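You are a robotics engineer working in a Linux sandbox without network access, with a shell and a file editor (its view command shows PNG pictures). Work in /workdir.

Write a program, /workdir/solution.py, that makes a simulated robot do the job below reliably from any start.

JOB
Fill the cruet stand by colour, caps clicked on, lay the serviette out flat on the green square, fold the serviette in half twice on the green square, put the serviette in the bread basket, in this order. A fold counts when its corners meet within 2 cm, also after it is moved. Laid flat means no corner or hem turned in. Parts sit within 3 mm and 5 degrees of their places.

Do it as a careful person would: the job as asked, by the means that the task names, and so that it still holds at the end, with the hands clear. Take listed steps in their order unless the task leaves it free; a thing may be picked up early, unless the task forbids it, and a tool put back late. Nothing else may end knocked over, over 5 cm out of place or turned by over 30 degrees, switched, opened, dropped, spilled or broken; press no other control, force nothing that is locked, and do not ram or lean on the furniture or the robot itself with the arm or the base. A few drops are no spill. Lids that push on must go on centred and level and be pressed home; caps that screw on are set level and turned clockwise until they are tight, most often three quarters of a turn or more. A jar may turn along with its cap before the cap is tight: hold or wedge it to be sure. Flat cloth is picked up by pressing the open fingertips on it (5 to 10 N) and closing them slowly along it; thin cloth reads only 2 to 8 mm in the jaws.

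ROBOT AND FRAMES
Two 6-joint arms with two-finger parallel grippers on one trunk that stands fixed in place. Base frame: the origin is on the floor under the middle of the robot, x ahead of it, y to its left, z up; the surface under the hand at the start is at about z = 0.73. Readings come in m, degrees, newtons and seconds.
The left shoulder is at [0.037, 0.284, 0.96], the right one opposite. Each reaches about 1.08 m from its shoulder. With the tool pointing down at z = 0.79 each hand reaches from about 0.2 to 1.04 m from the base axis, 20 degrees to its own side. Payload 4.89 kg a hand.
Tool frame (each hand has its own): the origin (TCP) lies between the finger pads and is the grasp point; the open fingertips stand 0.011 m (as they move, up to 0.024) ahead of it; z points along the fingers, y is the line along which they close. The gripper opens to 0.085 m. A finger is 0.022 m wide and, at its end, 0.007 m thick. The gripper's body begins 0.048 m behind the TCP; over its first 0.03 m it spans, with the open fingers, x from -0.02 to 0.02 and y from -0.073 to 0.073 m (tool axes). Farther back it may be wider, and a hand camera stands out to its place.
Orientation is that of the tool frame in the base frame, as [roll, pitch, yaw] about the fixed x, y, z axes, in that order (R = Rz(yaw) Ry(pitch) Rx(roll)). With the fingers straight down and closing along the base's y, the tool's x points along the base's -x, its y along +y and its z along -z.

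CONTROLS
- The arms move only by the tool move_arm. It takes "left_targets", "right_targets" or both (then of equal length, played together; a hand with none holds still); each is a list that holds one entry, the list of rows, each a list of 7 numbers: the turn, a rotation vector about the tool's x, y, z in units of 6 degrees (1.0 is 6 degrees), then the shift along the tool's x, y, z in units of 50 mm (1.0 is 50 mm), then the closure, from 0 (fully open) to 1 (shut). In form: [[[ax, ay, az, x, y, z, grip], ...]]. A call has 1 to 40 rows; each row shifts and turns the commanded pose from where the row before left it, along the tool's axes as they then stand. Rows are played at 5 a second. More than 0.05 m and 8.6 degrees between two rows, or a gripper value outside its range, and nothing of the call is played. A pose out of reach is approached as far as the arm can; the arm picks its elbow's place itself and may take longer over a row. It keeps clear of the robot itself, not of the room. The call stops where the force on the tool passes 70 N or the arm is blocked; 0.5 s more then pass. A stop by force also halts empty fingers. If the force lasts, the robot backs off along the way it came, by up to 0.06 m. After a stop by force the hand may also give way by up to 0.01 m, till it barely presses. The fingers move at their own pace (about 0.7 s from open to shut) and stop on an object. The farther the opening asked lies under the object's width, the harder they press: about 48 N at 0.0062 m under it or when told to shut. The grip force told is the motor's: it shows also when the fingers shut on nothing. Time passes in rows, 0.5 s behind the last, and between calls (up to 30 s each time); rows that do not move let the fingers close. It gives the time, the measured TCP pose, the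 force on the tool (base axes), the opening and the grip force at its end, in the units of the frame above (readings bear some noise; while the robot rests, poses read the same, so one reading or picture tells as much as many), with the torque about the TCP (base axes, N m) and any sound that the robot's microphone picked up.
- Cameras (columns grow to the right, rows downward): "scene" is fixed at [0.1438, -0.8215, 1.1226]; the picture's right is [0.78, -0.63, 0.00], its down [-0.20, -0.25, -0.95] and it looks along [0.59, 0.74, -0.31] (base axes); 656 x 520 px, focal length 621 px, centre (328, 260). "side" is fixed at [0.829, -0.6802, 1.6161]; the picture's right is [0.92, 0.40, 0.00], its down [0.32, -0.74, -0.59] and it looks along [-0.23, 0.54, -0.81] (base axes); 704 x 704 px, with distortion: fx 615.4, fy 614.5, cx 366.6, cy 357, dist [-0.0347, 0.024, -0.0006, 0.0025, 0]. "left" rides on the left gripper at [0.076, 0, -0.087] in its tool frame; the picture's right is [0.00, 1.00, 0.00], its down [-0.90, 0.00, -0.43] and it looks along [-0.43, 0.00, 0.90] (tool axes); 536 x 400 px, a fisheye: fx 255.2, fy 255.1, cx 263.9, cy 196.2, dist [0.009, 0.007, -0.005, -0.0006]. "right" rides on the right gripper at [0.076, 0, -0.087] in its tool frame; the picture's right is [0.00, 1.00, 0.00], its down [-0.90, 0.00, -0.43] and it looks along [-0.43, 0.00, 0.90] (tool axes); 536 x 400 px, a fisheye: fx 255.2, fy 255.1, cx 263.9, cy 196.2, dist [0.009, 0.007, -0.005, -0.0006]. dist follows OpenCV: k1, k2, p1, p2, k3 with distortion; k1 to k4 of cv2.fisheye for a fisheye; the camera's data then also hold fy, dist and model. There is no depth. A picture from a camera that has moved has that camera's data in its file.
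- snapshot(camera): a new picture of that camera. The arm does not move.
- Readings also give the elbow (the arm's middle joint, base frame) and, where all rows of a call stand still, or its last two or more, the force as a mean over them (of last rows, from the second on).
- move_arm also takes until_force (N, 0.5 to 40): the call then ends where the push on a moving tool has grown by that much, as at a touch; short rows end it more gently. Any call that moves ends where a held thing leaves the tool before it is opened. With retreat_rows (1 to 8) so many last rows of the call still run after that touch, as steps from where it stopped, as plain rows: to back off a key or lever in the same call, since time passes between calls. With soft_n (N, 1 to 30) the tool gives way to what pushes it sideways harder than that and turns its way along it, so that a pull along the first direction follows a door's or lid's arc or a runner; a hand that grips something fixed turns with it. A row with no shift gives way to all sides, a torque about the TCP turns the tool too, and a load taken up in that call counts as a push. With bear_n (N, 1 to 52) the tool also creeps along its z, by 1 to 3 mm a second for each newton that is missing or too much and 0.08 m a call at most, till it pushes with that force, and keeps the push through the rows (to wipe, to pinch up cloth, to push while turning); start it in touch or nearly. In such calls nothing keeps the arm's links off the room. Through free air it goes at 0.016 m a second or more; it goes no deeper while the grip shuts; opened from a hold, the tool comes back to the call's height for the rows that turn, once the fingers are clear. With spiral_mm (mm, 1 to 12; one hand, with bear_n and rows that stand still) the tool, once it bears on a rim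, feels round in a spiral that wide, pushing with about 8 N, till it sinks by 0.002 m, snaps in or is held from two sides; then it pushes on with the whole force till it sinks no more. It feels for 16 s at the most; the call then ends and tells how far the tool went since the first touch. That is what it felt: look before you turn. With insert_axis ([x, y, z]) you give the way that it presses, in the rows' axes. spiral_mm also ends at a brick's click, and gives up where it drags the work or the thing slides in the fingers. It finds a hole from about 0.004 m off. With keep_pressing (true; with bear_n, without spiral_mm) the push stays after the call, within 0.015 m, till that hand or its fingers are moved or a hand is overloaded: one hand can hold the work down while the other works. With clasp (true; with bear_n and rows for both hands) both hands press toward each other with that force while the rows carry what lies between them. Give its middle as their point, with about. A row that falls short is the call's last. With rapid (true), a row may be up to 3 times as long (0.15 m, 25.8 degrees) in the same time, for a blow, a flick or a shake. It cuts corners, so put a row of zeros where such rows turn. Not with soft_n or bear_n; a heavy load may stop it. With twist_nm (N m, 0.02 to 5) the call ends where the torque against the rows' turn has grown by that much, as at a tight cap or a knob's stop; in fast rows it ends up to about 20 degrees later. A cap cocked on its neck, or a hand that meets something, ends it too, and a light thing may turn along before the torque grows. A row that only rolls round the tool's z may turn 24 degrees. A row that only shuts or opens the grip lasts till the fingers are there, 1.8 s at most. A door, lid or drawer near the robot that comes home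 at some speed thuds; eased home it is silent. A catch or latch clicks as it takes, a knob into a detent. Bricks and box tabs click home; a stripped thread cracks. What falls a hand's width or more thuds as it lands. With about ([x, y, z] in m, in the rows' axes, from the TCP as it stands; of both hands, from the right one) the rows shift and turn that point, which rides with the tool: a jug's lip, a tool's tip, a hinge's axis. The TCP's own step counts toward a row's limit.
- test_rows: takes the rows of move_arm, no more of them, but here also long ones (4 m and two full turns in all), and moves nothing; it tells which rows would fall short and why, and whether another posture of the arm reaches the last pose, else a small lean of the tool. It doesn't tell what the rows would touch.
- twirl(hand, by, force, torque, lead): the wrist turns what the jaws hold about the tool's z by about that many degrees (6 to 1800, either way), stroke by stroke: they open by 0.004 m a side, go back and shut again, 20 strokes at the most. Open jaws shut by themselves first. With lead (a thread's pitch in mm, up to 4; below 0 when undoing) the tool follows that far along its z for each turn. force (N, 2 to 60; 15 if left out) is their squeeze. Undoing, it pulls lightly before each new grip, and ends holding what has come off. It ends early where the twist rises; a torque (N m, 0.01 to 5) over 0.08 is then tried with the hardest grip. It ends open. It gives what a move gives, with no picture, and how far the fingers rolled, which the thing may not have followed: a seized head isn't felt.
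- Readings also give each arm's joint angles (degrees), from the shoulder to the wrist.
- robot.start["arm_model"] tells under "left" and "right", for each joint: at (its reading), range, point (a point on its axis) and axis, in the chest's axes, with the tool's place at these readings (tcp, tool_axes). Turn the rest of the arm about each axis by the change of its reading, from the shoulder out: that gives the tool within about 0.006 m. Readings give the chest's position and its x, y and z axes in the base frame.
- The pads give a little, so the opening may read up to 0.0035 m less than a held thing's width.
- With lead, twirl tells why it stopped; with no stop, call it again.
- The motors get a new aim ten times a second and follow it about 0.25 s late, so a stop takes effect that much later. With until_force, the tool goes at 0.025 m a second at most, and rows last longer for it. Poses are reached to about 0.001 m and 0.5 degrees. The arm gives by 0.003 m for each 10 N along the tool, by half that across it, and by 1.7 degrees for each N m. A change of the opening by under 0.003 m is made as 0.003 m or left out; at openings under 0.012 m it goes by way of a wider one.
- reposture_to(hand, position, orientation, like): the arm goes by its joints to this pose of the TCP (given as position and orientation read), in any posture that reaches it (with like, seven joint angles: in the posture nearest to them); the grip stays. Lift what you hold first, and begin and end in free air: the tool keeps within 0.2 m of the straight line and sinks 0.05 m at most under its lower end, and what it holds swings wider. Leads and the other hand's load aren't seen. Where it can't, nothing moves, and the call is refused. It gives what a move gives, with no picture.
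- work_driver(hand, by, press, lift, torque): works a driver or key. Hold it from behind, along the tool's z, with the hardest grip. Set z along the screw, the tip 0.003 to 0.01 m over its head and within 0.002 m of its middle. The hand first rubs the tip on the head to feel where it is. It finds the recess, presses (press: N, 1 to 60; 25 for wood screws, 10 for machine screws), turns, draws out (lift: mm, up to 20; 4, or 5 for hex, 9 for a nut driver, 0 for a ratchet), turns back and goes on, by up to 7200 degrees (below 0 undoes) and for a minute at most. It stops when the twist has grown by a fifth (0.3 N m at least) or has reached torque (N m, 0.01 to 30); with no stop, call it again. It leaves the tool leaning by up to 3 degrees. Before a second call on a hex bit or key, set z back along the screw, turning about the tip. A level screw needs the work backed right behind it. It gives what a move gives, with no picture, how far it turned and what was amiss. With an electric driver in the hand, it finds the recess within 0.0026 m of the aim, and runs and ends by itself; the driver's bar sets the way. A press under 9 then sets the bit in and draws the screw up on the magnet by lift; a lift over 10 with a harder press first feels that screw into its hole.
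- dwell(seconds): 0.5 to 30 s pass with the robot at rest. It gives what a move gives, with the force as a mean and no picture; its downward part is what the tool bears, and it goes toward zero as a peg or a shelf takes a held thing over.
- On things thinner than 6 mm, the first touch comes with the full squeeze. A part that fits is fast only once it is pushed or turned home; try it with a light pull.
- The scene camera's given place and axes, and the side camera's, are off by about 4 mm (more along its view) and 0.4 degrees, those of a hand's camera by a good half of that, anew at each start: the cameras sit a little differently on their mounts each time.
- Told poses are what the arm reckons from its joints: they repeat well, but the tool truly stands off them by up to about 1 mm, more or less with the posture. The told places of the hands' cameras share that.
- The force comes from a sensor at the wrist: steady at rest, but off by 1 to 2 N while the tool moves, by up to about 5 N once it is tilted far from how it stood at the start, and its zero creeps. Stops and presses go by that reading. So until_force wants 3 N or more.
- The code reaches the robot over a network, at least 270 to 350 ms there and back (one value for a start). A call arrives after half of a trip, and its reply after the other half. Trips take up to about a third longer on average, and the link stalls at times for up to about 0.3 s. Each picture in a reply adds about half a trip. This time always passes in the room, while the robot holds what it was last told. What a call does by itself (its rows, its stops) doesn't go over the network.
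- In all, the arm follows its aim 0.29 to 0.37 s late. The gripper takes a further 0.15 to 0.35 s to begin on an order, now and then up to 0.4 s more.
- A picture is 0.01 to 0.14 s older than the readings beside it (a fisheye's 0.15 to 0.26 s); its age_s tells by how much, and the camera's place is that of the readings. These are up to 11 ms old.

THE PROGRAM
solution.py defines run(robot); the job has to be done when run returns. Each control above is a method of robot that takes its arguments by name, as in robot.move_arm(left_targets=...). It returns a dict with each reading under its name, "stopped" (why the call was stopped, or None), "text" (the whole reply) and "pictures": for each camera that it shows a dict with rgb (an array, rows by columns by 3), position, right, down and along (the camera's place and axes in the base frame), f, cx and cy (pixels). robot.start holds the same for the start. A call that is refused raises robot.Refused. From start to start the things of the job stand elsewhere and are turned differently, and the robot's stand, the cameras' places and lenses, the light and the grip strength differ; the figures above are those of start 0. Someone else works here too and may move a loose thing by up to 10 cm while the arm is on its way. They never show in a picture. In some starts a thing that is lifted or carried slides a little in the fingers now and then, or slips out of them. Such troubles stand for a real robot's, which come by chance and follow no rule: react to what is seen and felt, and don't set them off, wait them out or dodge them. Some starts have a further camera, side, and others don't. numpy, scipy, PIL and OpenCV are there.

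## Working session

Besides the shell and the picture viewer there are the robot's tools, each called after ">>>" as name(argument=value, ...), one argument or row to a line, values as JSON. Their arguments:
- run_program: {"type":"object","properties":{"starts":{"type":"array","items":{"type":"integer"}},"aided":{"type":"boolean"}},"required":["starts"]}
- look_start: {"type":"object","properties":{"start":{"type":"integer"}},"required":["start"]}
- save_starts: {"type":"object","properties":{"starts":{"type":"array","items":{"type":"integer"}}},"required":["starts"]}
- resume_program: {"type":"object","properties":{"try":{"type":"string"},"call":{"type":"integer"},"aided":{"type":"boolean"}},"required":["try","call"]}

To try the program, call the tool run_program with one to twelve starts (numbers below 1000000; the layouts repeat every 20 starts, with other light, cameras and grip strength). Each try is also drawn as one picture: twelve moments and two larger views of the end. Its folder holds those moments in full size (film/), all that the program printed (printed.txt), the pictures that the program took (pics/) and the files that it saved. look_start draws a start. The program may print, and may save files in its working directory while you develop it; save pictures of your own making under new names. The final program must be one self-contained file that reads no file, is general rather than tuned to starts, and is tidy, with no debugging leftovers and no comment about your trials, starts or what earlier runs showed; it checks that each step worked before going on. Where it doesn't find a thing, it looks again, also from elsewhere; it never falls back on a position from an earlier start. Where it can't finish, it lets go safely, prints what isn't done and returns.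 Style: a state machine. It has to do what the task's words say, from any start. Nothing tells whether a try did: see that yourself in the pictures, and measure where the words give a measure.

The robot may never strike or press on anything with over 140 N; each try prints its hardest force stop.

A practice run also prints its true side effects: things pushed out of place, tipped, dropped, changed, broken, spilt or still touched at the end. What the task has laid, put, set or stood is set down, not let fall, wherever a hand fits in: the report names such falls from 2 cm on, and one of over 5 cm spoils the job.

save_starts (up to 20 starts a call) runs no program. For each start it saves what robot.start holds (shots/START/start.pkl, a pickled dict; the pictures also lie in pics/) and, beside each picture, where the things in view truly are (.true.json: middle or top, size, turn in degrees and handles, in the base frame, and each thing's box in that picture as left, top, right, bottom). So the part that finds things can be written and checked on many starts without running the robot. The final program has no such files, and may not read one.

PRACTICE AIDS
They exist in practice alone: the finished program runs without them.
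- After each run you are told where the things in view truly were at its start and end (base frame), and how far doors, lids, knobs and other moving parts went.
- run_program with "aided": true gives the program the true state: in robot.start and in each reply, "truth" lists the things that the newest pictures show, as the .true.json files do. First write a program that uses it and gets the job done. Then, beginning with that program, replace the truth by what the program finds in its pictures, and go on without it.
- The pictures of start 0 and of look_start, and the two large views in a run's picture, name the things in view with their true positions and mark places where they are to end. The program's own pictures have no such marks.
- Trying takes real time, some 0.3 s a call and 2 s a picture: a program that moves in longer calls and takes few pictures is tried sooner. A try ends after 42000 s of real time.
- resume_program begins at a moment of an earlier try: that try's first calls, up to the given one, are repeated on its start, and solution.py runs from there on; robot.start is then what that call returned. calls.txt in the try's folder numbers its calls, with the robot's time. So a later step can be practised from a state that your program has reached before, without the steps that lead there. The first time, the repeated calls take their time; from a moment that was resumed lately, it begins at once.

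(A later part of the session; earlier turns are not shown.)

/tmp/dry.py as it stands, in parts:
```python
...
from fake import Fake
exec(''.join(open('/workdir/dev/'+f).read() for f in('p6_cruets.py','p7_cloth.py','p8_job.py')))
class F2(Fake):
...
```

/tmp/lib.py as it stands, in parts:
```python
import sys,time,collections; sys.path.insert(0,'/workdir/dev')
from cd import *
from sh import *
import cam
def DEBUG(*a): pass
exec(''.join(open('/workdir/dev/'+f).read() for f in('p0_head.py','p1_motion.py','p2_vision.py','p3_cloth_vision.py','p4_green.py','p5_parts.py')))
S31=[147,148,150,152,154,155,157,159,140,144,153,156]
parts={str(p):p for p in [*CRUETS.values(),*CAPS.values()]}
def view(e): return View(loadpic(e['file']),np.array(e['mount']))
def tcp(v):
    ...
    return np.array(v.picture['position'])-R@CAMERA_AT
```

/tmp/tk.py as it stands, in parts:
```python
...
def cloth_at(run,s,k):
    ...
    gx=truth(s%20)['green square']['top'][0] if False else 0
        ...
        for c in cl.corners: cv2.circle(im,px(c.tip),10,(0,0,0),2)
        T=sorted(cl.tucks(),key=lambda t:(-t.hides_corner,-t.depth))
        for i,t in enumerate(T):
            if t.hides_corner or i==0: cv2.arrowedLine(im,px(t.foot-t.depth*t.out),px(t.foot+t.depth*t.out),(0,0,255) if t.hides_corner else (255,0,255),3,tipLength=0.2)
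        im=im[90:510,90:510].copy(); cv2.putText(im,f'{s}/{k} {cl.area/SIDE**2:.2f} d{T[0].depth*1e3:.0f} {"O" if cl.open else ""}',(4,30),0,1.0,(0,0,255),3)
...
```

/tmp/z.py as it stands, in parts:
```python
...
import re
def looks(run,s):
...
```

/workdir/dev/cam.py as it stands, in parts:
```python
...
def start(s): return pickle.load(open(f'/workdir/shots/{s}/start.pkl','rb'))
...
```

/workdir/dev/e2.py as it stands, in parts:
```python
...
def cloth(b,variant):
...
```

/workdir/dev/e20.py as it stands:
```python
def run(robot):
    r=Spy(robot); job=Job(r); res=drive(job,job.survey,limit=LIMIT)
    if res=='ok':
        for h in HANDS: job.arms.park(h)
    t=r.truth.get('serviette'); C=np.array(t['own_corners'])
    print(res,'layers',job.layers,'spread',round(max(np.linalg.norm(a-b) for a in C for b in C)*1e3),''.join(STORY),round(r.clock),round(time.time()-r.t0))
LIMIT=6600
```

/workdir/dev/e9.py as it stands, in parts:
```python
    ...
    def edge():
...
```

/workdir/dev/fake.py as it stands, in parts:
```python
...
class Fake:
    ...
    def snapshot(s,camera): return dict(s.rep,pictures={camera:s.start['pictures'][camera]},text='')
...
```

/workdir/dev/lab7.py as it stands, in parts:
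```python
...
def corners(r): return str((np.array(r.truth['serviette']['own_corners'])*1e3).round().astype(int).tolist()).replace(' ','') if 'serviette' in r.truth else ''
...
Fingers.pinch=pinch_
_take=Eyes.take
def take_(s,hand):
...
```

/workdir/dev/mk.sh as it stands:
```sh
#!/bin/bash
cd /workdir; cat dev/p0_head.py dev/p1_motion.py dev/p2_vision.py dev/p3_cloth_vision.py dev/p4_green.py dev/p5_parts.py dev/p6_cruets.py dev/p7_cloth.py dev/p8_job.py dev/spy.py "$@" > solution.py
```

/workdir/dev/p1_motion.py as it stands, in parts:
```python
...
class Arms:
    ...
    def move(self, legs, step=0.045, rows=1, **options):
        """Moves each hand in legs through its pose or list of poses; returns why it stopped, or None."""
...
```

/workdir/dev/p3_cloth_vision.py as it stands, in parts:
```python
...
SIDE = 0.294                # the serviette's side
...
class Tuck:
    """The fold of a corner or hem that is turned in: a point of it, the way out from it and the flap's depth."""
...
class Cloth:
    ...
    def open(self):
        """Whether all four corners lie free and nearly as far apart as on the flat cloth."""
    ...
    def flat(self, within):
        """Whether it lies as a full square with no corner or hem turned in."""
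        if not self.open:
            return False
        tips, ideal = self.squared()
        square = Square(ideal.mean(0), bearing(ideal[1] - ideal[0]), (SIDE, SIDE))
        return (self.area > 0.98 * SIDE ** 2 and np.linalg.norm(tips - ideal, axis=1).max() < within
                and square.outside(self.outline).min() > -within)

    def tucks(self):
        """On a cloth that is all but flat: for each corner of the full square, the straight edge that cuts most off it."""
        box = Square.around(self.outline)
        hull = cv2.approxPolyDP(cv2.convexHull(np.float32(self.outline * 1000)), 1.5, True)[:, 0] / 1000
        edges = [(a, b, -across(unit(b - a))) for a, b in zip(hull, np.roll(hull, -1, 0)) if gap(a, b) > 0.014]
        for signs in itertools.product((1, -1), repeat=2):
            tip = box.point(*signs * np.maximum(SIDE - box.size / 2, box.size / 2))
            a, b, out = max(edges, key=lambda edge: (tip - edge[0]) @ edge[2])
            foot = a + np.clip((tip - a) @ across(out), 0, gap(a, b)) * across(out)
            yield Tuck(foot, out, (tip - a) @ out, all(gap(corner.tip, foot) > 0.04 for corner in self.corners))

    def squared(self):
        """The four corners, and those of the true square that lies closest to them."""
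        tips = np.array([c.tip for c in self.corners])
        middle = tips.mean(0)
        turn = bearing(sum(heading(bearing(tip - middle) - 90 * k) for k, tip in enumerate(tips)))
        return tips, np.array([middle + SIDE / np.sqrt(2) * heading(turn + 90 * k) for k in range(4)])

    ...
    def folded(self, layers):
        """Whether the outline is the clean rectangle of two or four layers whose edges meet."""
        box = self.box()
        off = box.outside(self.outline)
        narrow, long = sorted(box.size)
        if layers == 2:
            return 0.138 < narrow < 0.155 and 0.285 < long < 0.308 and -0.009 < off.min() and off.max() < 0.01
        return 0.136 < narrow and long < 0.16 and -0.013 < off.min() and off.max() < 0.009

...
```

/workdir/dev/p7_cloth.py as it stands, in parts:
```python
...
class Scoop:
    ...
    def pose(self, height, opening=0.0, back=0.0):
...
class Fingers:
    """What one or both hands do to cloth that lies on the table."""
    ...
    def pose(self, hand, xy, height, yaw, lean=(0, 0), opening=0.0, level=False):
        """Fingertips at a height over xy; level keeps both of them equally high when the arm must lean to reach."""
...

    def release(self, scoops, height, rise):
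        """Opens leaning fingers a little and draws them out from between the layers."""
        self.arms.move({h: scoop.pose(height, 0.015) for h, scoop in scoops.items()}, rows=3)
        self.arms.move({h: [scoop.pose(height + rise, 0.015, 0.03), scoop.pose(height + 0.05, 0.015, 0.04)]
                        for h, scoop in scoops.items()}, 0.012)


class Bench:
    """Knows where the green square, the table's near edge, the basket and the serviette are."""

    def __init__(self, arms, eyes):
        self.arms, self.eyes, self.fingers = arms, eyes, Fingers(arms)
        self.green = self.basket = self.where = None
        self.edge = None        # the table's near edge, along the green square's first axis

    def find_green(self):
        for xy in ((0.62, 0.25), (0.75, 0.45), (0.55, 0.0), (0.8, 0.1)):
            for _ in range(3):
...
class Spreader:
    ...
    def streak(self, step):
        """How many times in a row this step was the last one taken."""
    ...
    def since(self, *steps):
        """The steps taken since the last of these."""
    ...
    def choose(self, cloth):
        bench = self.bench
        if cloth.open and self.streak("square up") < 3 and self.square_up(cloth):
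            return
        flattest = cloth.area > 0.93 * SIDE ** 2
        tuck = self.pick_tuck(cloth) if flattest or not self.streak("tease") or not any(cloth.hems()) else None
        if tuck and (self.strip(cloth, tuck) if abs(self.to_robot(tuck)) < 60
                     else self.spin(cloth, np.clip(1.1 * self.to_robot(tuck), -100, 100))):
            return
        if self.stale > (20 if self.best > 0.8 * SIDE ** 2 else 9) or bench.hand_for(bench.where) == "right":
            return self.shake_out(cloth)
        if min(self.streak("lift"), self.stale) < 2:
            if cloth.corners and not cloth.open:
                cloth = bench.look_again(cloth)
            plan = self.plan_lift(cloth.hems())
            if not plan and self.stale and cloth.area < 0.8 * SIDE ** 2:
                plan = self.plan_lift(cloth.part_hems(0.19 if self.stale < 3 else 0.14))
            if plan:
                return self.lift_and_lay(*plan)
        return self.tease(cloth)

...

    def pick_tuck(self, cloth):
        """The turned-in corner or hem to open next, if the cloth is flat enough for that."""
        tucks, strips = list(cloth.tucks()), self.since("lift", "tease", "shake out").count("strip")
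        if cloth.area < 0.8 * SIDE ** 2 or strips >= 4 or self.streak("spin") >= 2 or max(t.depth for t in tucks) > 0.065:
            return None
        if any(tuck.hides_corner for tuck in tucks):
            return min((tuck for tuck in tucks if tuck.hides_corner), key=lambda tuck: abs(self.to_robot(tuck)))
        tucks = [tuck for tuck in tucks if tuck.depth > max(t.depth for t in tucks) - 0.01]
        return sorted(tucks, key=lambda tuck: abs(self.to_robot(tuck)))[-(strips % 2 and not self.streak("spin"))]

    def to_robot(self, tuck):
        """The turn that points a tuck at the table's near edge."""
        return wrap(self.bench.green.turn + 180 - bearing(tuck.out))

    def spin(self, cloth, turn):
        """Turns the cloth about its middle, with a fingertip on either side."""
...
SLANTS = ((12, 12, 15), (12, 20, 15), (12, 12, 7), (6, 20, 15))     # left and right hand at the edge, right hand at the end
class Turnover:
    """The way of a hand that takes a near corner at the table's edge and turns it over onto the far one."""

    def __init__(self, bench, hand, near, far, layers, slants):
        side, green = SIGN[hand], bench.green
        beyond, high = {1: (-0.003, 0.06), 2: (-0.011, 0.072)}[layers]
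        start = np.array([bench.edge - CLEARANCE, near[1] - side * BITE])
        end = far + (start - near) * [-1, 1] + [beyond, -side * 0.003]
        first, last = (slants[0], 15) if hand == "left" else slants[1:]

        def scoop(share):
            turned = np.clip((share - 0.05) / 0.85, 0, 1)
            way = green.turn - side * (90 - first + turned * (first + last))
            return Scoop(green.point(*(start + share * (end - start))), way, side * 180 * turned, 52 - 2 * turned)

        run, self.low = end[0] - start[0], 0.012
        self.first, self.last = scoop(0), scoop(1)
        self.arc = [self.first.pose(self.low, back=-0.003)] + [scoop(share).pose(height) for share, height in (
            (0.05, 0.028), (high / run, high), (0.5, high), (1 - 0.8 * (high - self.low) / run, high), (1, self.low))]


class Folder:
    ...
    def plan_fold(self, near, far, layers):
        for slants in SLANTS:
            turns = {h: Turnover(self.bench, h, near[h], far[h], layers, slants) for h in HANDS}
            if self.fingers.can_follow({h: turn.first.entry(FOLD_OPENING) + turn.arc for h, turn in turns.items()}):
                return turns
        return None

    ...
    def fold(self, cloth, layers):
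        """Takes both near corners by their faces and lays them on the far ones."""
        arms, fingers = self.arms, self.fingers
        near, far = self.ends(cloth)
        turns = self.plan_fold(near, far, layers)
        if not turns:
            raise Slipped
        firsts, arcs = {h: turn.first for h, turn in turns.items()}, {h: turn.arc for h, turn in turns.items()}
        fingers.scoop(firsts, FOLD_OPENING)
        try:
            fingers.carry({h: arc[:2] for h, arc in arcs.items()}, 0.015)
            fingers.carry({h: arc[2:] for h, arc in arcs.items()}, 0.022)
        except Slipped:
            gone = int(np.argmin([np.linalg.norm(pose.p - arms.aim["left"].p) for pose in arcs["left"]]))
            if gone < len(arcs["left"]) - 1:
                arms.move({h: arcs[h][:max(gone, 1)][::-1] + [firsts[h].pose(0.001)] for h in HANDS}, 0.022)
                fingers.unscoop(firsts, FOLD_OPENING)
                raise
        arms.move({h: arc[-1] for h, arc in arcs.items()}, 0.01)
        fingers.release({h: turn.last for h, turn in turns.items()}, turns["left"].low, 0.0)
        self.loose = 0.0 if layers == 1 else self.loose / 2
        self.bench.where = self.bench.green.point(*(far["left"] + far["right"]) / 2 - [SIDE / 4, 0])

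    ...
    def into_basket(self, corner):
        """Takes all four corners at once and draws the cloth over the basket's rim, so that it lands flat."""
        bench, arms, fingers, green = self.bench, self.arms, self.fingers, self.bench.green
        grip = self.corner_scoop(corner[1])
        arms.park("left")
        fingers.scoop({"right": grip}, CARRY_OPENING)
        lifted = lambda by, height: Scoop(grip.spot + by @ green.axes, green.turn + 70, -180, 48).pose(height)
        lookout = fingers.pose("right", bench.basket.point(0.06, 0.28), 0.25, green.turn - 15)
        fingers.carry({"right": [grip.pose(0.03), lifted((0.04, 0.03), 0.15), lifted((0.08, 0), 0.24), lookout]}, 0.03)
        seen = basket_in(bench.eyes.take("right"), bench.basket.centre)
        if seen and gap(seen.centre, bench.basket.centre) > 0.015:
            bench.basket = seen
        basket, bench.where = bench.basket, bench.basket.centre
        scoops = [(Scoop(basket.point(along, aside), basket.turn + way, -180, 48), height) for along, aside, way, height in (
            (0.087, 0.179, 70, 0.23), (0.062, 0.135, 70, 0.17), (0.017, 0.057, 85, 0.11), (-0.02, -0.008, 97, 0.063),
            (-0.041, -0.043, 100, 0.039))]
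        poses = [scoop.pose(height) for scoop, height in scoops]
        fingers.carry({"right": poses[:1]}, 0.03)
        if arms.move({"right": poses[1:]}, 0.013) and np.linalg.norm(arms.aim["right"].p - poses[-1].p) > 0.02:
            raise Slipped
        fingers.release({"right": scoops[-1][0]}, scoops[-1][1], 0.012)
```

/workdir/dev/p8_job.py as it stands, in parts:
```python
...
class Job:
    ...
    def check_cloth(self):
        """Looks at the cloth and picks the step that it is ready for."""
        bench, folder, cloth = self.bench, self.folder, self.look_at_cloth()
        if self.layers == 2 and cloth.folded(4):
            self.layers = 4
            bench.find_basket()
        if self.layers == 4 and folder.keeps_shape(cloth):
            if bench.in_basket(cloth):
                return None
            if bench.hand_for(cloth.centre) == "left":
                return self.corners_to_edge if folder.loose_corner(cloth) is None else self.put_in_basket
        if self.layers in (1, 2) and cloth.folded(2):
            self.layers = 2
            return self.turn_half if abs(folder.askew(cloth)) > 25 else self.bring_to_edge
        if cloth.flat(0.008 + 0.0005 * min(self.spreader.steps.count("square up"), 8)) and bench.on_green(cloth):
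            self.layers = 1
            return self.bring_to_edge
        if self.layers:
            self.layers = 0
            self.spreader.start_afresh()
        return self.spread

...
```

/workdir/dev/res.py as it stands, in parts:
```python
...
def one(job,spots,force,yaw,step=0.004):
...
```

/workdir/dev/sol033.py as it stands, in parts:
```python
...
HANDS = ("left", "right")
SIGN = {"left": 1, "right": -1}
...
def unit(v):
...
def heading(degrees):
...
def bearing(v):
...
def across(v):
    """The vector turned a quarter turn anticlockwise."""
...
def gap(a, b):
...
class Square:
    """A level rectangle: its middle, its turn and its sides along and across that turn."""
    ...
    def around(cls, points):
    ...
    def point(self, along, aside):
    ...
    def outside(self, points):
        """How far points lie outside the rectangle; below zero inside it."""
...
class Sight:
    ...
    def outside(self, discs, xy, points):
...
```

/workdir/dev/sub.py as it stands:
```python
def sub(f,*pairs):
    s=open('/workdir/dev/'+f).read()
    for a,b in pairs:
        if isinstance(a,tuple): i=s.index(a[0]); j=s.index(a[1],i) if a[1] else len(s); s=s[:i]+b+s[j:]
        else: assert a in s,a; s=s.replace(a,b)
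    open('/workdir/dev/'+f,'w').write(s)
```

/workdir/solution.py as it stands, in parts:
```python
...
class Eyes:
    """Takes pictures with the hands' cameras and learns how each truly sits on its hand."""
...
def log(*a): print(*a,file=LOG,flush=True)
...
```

View /tmp/a.png

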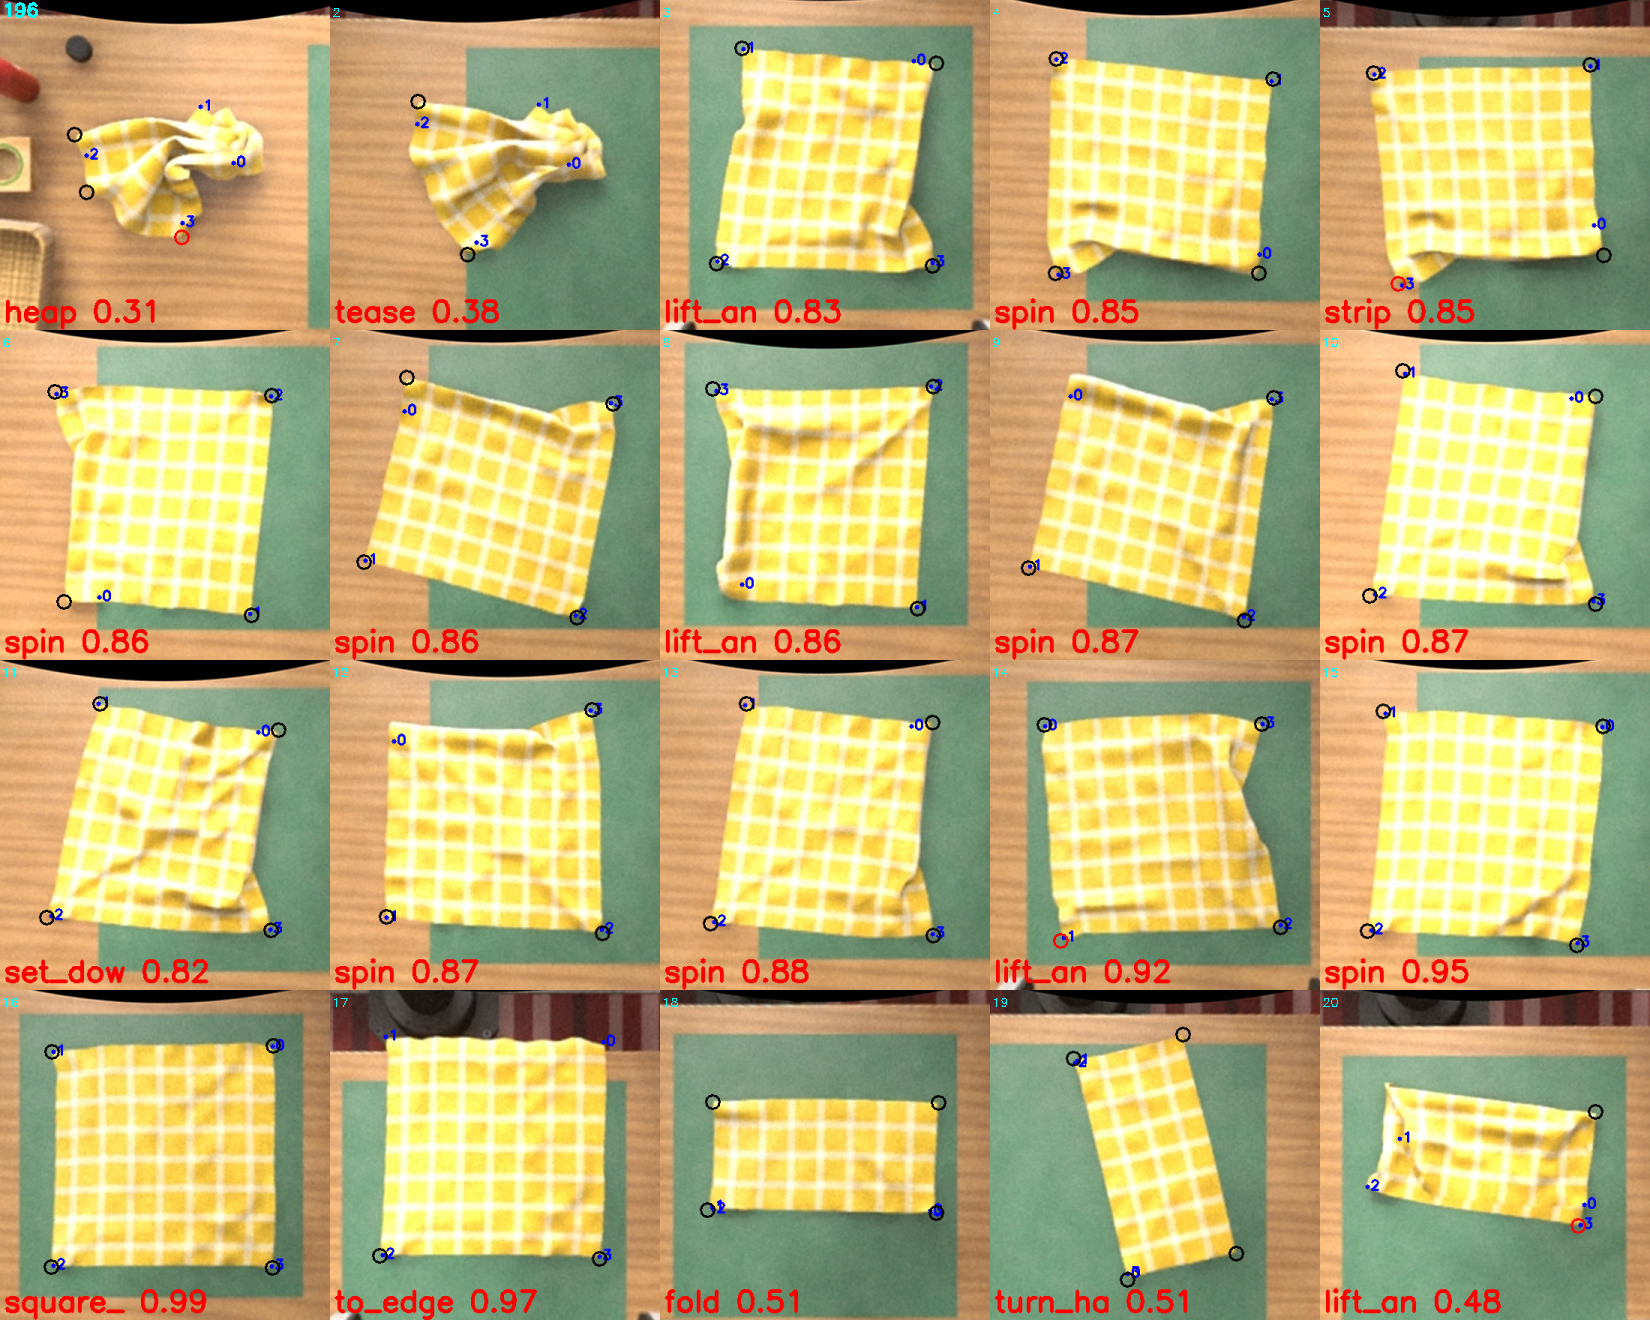

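```bash
cd /workdir; cat > /tmp/tk2.py <<'EOF'
exec(open('/tmp/tk.py').read().split("if __name__=='__main__':\n  ims")[0])
run=sys.argv[1]
for a in sys.argv[2:]:
    s,ks=a.split('/')
    for k in map(int,ks.split(',')):
        cl,C=cloth_at(run,int(s),k)
        print(s,k,[(round(bearing(t.out)),round(t.depth*1e3),int(t.hides_corner),round(getattr(t,'dent',0)*1e3)) for t in cl.tucks()],'true',[(round(bearing(c[:2]-cl.centre)),round(np.linalg.norm(cl.outline-c[:2],axis=1).min()*1e3)) for c in C])
EOF
python /tmp/tk2.py 045 196/3,4,5,6,7,8,9,10,11,12,13,14,15
```

```text
196 3 [(14, 12, 0, 0), (-16, 10, 0, 0), (166, 17, 0, 0), (-98, 33, 0, 0)] true [(140, 1), (-145, 1), (-48, 0), (48, 2)]
196 4 [(1, 25, 0, 0), (-63, 26, 0, 0), (173, 17, 0, 0), (-174, 11, 0, 0)] true [(49, 1), (126, 0), (-137, 2), (-41, 4)]
196 5 [(23, 27, 0, 0), (-63, 16, 1, 0), (180, 30, 0, 0), (-95, 8, 0, 0)] true [(61, 8), (133, 1), (-129, 2), (-35, 4)]
196 6 [(84, 17, 0, 0), (-79, 34, 0, 0), (152, 12, 0, 0), (-165, 18, 0, 0)] true [(-33, 7), (36, 0), (133, 2), (-133, 1)]
196 7 [(68, 7, 0, 0), (-15, 22, 0, 0), (94, 14, 0, 0), (-179, 27, 0, 0)] true [(-133, 5), (-63, 0), (34, 1), (129, 1)]
196 8 [(86, 25, 0, 0), (-25, 26, 1, 0), (86, 4, 0, 0), (-90, 5, 0, 0)] true [(-43, 20), (39, 1), (136, 1), (-134, 1)]
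196 9 [(82, 0, 0, 0), (-14, 26, 0, 0), (90, 8, 0, 0), (-102, 17, 1, 0)] true [(-139, 6), (-60, 0), (36, 2), (129, 0)]
196 10 [(16, 22, 0, 0), (-6, 0, 0, 0), (165, 43, 0, 0), (-127, 26, 1, 0)] true [(138, 7), (-146, 0), (-48, 1), (46, 2)]
196 11 [(15, 31, 0, 0), (-7, -1, 0, 0), (87, 32, 0, 0), (-107, 19, 0, 0)] true [(135, 2), (-151, 2), (-52, 0), (45, 2)]
196 12 [(91, 4, 0, 0), (-9, 24, 0, 0), (98, 13, 0, 0), (-92, 13, 1, 0)] true [(-130, 5), (-50, 1), (46, 2), (140, 3)]
196 13 [(2, 12, 0, 0), (-6, 1, 0, 0), (90, 29, 0, 0), (-102, 17, 0, 0)] true [(139, 5), (-146, 1), (-49, 0), (44, 2)]
196 14 [(3, 0, 0, 0), (-77, 12, 1, 0), (163, 26, 0, 0), (-162, 9, 0, 0)] true [(-132, 0), (-39, 1), (51, 2), (134, 2)]
196 15 [(73, 18, 0, 0), (-94, 0, 0, 0), (163, 9, 0, 0), (-173, 9, 0, 0)] true [(130, 2), (-138, 1), (-47, 0), (38, 2)]
```

```bash
cd /workdir; cat dev/p4_green.py | sed -n 1,50p; cat /tmp/z.py | head -40; ls runs | cut -c1-3 | uniq -c | tail -22 | tr '\n' ' '
```

```text
# ---------------------------------------------------------------- finding the green square and the basket

BASKET = 0.2                # the side of the basket's rim
RIM = TABLE + 0.04


class Square:
    """A level rectangle: its middle, its turn and its sides along and across that turn."""

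    def __init__(self, centre, turn, size):
        self.centre, self.turn, self.size = np.array(centre, float), float(turn), np.array(size, float)
        self.axes = np.array([heading(turn), heading(turn + 90)])

    @classmethod
    def around(cls, points):
        centre, size, turn = cv2.minAreaRect(np.float32(points * 1000))
        size = size if abs(wrap(turn, 180)) < 45 else size[::-1]
        return cls(np.array(centre) / 1000, wrap(turn, 90), np.array(size) / 1000)

    def facing(self, turn):
        """The same rectangle, described from the one of its four turns that is nearest to this."""
        quarters = round((turn - self.turn) / 90)
        return Square(self.centre, self.turn + 90 * quarters, np.roll(self.size, quarters))

    def point(self, along, aside):
        return self.centre + np.array([along, aside]) @ self.axes

    def local(self, points):
        return (points - self.centre) @ self.axes.T

    def outside(self, points):
        """How far points lie outside the rectangle; below zero inside it."""
        return (np.abs(self.local(points)) - self.size / 2).max(-1)


def green_patch(plan):
    like = (plan.green > 0.34) & (plan.green < 0.75) & (plan.blue > -0.08) & (plan.blue < 0.36)
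    mask = plan.tidy(like, 0.006, 0.02)
    return plan.best_patch(mask, mask)


def green_edges(view, square):
    """The pixels at which the square's green gives way to wood."""
    plan = Plan(view, square.centre, 0.3, TABLE)
    steps, found = np.arange(-0.014, 0.0141, 0.0005), []
    for quarter in range(4):
        out = heading(square.turn + 90 * quarter)
        for aside in np.linspace(-0.43, 0.43, 24) * square.size.mean():
            line = square.centre + aside * across(out) + (square.size[quarter % 2] / 2 + steps)[:, None] * out
            tone = plan.sample(plan.green, line)
exec(open('/tmp/lib.py').read())
import re
def looks(run,s):
    L=[l for l in open(f'/workdir/runs/{run}_start{s}/log.txt') if l.startswith(('LOOK','TRUE'))]
    return {int(a.split()[1]):(int(a.split()[-1]),np.array(eval(b.split()[3]))/1e3) for a,b in zip(L[::2],L[1::2])}
if __name__=='__main__':
  ims=[]
  for s,k,c in ((178,6,1),(178,7,1),(178,9,1),(178,11,1),(178,14,1),(169,5,3),(169,7,3),(169,9,3),(176,12,3),(176,15,3),(174,4,0),(174,5,0),(174,6,0),(174,7,0),(172,4,0),(176,3,2),(176,21,3),(174,15,1)):
    n,C=looks('033',s)[k]; e=pic('033',s,n); v=view(e); pl=Plan(v,C[c,:2],0.06,cell=0.0004)
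    im=np.clip(pl.rgb,0,255).astype(np.uint8)[:,:,::-1].copy(); cv2.circle(im,(150,150),3,(255,0,0),-1)
    ideal=C[(c+1)%4]+C[c-1]-C[(c+2)%4]
    cv2.putText(im,f'{s}/{k} z{C[c,2]*1e3-730:.0f} d{gap(ideal,C[c])*1e3:.0f}',(4,22),0,0.7,(0,0,255),2); ims.append(im)
  cv2.imwrite('/tmp/a.png',cam.grid(ims,6))
      1 026       1 027       1 028       1 029      12 030      12 031       8 032      12 033       1 034       1 035       1 036       1 037       1 038       1 039       1 040       1 041       1 042       1 043       1 044      12 045       1 046       1 047 
```

```bash
cd /workdir; cp dev/p3_cloth_vision.py dev/old4_p3.py; cp dev/p7_cloth.py dev/p7_045.py; python - <<'EOF'
import sys; sys.path.insert(0,'dev')
from sub import sub
sub('p3_cloth_vision.py',(('    def tucks(self):','    def squared(self):'),'''    def full_square(self):
        """The square of the whole cloth, laid so that its sides run along as much of the outline as they can."""
        squares = []
        for turn in Square.around(self.outline).turn + np.arange(-10, 11):
            axes = np.array([heading(turn), heading(turn + 90)])
            low, high = np.percentile(self.outline @ axes.T, (3, 97), axis=0)
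            squares += [Square(centre @ axes, turn, (SIDE, SIDE)) for centre in itertools.product(*zip(low + SIDE / 2, high - SIDE / 2))]
        return max(squares, key=lambda square: np.exp(-(square.outside(self.outline) / 0.004) ** 2).sum())

    def tucks(self, opposite=False):
        """For each corner of the full square (or of that which lacks the opposite hems), the edge that cuts most off it."""
        square = self.full_square()
        if opposite:
            square.centre = 2 * Square.around(self.outline).centre - square.centre
        hull = cv2.approxPolyDP(cv2.convexHull(np.float32(self.outline * 1000)), 1.5, True)[:, 0] / 1000
        edges = [(a, b, -across(unit(b - a))) for a, b in zip(hull, np.roll(hull, -1, 0)) if gap(a, b) > 0.014]
        for signs in itertools.product((1, -1), repeat=2):
            tip = square.point(*signs * square.size / 2)
            a, b, out = max(edges, key=lambda edge: (tip - edge[0]) @ edge[2])
            foot = a + np.clip((tip - a) @ across(out), 0, gap(a, b)) * across(out)
            yield Tuck(foot, out, (tip - a) @ out, all(gap(corner.tip, foot) > 0.04 for corner in self.corners))

'''))
EOF
sed -i 's|        T=sorted(cl.tucks(),key=lambda t:(-t.hides_corner,-t.depth))|        sq=cl.full_square(); cv2.polylines(im,[np.array([px(sq.point(*np.array(g)*SIDE/2)) for g in((1,1),(1,-1),(-1,-1),(-1,1))])],True,(255,255,255),2); T=sorted(cl.tucks(),key=lambda t:-t.depth-0.012*t.hides_corner)|; s|if t.hides_corner or i==0:|if i==0:|' /tmp/tk.py
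time python /tmp/tk.py 045 196 180 181 182 184 189 192 194
```

```text
33
real	0m11.536s
user	0m7.809s
sys	0m0.707s
```

View /tmp/a.png

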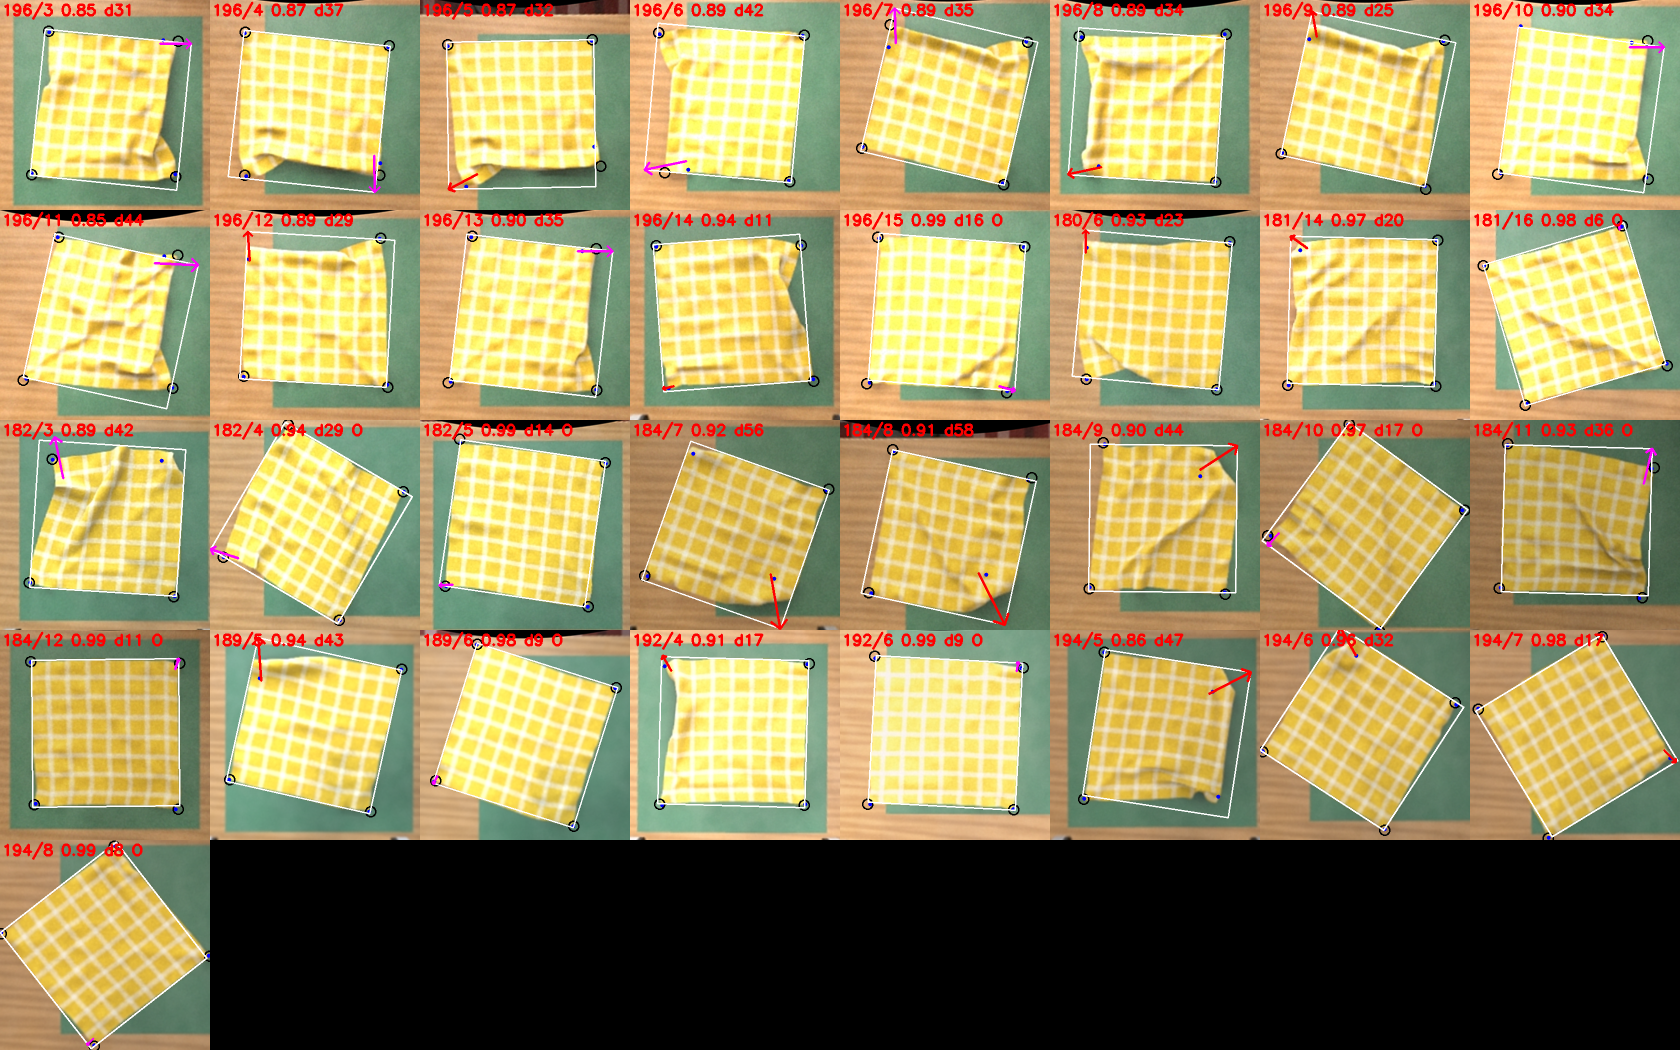

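```bash
cd /workdir; python - <<'EOF'
import sys; sys.path.insert(0,'dev')
from sub import sub
sub('p7_cloth.py',
 (('    def pick_tuck(self, cloth):','    def to_robot(self, tuck):'),'''    def pick_tuck(self, cloth):
        """The turned-in corner or hem to open next, if the cloth is flat enough for that."""
        strips = self.since("lift", "tease", "shake out").count("strip")
        if cloth.area < 0.8 * SIDE ** 2 or strips >= 4:
            return None
        tucks = list(cloth.tucks(opposite=strips == 2 and len(cloth.corners) == 4))
        if max(tuck.depth for tuck in tucks) > 0.07:
            return None
        return max(tucks, key=lambda tuck: tuck.depth + 0.025 * tuck.hides_corner - abs(self.to_robot(tuck)) / 12000)

'''),
 ('''                     else self.spin(cloth, np.clip(1.1 * self.to_robot(tuck), -100, 100))):''',
  '''                     else self.streak("spin") < 2 and self.spin(cloth, np.clip(1.1 * self.to_robot(tuck), -100, 100))):'''),
 (('    def release(self, scoops, height, rise):','\n\nclass Bench:'),'''    def release(self, scoops, height, rises):
        """Opens leaning fingers a little and draws them out from between the layers, each rising by so much."""
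        self.arms.move({h: scoop.pose(height, 0.02) for h, scoop in scoops.items()}, rows=3)
        self.arms.move({h: [scoop.pose(height + rises[h], 0.02, 0.03), scoop.pose(height + 0.05, 0.02, 0.04)]
                        for h, scoop in scoops.items()}, 0.012)
'''),
 ('''    """The way of a hand that takes a near corner at the table's edge and turns it over onto the far one."""

    def __init__(self, bench, hand, near, far, layers, slants):
        side, green = SIGN[hand], bench.green
        beyond, high = {1: (-0.003, 0.06), 2: (-0.011, 0.072)}[layers]
''','''    """The way of a hand that takes a near corner at the table's edge and turns it over onto the far one.

    crease is the side on which the cloth is already folded: 1 left, -1 right, 0 none."""

    def __init__(self, bench, hand, near, far, crease, slants):
        side, green = SIGN[hand], bench.green
        beyond, inward, high = (-0.009, 0.003, 0.072) if crease else (-0.003, 0.005, 0.06)
'''),
 ("[beyond, -side * 0.003]","[beyond, 0.004 * crease - side * inward]"),
 ("        run, self.low = end[0] - start[0], 0.012\n","        run, self.low, self.rise = end[0] - start[0], 0.013, 0.024 if crease == side else 0.012\n"),
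 ('''        for slants in SLANTS:
            turns = {h: Turnover(self.bench, h, near[h], far[h], layers, slants) for h in HANDS}''',
  '''        crease = -np.sign(self.loose) if layers == 2 else 0
        for slants in SLANTS:
            turns = {h: Turnover(self.bench, h, near[h], far[h], crease, slants) for h in HANDS}'''),
 ('''turns["left"].low, 0.0)''','''turns["left"].low, {h: turn.rise for h, turn in turns.items()})'''),
 ('''scoops[-1][1], 0.012)''','''scoops[-1][1], {"right": 0.012})'''),
)
sub('p3_cloth_vision.py',
 ("and square.outside(self.outline).min() > -within)","and square.outside(self.outline).min() > -max(within, 0.009))"),
 ("-0.009 < off.min() and off.max() < 0.01\n","-0.009 < off.min() and np.percentile(off, 98) < 0.009\n"),
)
sub('p8_job.py',
 ('cloth.flat(0.008 + 0.0005 * min(self.spreader.steps.count("square up"), 8))','cloth.flat(0.006 + 0.0006 * min(self.spreader.steps.count("square up"), 10))'),
)
EOF
grep -n "loose" dev/p7_cloth.py dev/p8_job.py | head -40; cat /tmp/dry.py | head -50
```

```text
dev/p7_cloth.py:576:        self.loose = 0.0        # the bearing from the folded cloth's middle to its loose hems or corners
dev/p7_cloth.py:588:        crease = -np.sign(self.loose) if layers == 2 else 0
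dev/p7_cloth.py:655:        self.loose = 0.0 if layers == 1 else self.loose / 2
dev/p7_cloth.py:659:        """The turn that would bring the halved cloth's loose hems to the right or, if they are near it, to the left."""
dev/p7_cloth.py:661:        self.loose = wrap(self.loose + wrap(box.turn + 90 * np.argmin(box.size) - self.bench.green.turn - self.loose, 180))
dev/p7_cloth.py:662:        turn = wrap(-90 - self.loose)
dev/p7_cloth.py:668:        box = cloth.box().facing(green.turn + self.loose)
dev/p7_cloth.py:679:                self.loose, self.bench.where = self.loose + turn, goal
dev/p7_cloth.py:684:        """The square of the cloth that is folded twice, described so that its loose corners are near right."""
dev/p7_cloth.py:689:        box = box.facing(green.turn + self.loose + 135)
dev/p7_cloth.py:690:        self.loose = box.turn - green.turn - 135
dev/p7_cloth.py:704:        """Turns and slides the folded cloth under the open fingers, so that its loose corners stand out over the edge."""
dev/p7_cloth.py:713:        self.loose, self.bench.where = self.loose + turn, goal
dev/p7_cloth.py:715:    def loose_corner(self, cloth):
dev/p7_cloth.py:716:        """The loose corners' place if they stand out over the edge as they should, else None."""
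dev/p8_job.py:41:        if self.part not in cruets.loose:
dev/p8_job.py:100:                return self.corners_to_edge if folder.loose_corner(cloth) is None else self.put_in_basket
dev/p8_job.py:143:            self.folder.into_basket(self.folder.loose_corner(self.cloth))
dev/p8_job.py:153:        if self.cruets.missing() and self.part in self.cruets.loose and self.cruets.holds(self.part):
import os,sys; sys.path.insert(0,'/workdir/dev'); sys.path.insert(0,'/workdir'); os.makedirs('/tmp/w',exist_ok=True); os.chdir('/tmp/w')
exec(open('/tmp/tk.py').read().split("if __name__=='__main__':\n  ims")[0])
from fake import Fake
exec(''.join(open('/workdir/dev/'+f).read() for f in('p6_cruets.py','p7_cloth.py','p8_job.py')))
class F2(Fake):
    def move_arm(s,**k):
        r=super().move_arm(**k)
        for h in HANDS: r[h+'_ft_force']=[0,0,k.get('bear_n',0)]
        if V: print('   ',{h:np.round(r[h+'_position'],3).tolist()+[round(r[h+'_orientation'][2])] for h in HANDS if h+'_targets' in k},k.get('bear_n',''))
        return r
V=len(sys.argv)>1
for s,k in ((178,6),(178,8),(169,5),(174,9),(174,11),(176,10),(172,13),(168,2)):
    job=Job(F2(s%20)); b=job.bench; b.green=Square(truth(s%20)['green square']['top'][:2],0,(0.38,0.38)); b.edge=-0.23
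    cl,C=cloth_at('033',s,k); b.where=cl.centre; b.look_again=lambda c:c; job.spreader.steps=['lift']+['square up']*3
    job.spreader.step(cl); print(s,k,b.green.centre,job.spreader.steps[4:],b.where.round(3))
```

```bash
cd /workdir; python - <<'EOF'
import sys; sys.path.insert(0,'dev')
from sub import sub
sub('p7_cloth.py',("crease = -np.sign(self.loose) if layers == 2 else 0","crease = 0 if layers == 1 else 1 if self.loose < 45 else -1"))
s=open('dev/lab7.py').read()
if '_release' not in s:
    s=s.replace("_take=Eyes.take","""_release=Fingers.release
def release_(s,*a,**k):
    r=s.arms.robot; r.snapshot(camera='scene'); log('ARCEND',corners(r)); _release(s,*a,**k)
Fingers.release=release_
_take=Eyes.take""")
    open('dev/lab7.py','w').write(s)
EOF
sed -i 's/LIMIT=6600/LIMIT=7200/' dev/e20.py; python /tmp/dry.py; grep -n DEBUG dev/p[0-8]_*.py | grep -v "p7_0\|p7_old" | cut -c1-150; dev/mk.sh dev/lab7.py dev/e20.py; python -m pyflakes solution.py 2>&1 | head
```

```text
178 6 [0.6  0.35] ['strip'] [0.607 0.25 ]
178 8 [0.6  0.35] ['strip'] [0.602 0.25 ]
169 5 [0.65 0.2 ] ['spin'] [0.66 0.1 ]
174 9 [0.65 0.25] ['spin'] [0.66 0.15]
174 11 [0.65 0.25] ['lift'] [0.67 0.25]
176 10 [0.6 0.2] ['spin'] [0.61 0.1 ]
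172 13 [0.7  0.25] ['strip'] [0.705 0.15 ]
168 2 [0.6 0.3] ['lift'] [0.58 0.3 ]
dev/p5_parts.py:116:        self.q = np.sum(np.abs(fit.fun) < 0.001) / len(self.outline(discs, xy, between)[0]), fit.x[2]  # DEBUG
dev/p5_parts.py:130:        DEBUG("lying", part, box.centre.round(3), round(box.turn), (box.size - size).round(4), np.sum(ends > 0.35), np.sum(ends < 
dev/p5_parts.py:156:    DEBUG("stand", round(best, 2))
dev/p5_parts.py:169:        DEBUG(part, len(spots), round(scores.max(), 2), len(fits), pair and round(gap(*pair) * 1e3, 1), [round(getattr(sight, "q",
dev/p6_cruets.py:60:        DEBUG("sightings", len(sightings))
dev/p6_cruets.py:136:        DEBUG("pre", part, grip.yaw, xy if xy is None else np.round((xy - grip.p[:2]) * 1e3, 1))
dev/p6_cruets.py:171:        DEBUG("carry", [round((pose.p[2] - TABLE - part.grip) * 1e3) for pose in poses])
dev/p6_cruets.py:179:        DEBUG("sits", xy if xy is None else np.round((xy - tcp[:2]) * 1e3, 1))
dev/p6_cruets.py:206:        DEBUG("hover", part, seen if seen is None else np.round((seen - goal) * 1e3, 1))
dev/p6_cruets.py:213:        DEBUG("short", round(short * 1e3, 1), round(self.short_of(part, seat) * 1e3, 1))
dev/p6_cruets.py:220:            DEBUG(arms.heard(), round(self.short_of(part, seat) * 1e3, 1))
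dev/p6_cruets.py:233:        DEBUG("proud", round(proud * 1e3, 1), arms.heard())
dev/p6_cruets.py:258:        DEBUG("doubtful", doubtful)
python3.13: No module named pyflakes
```

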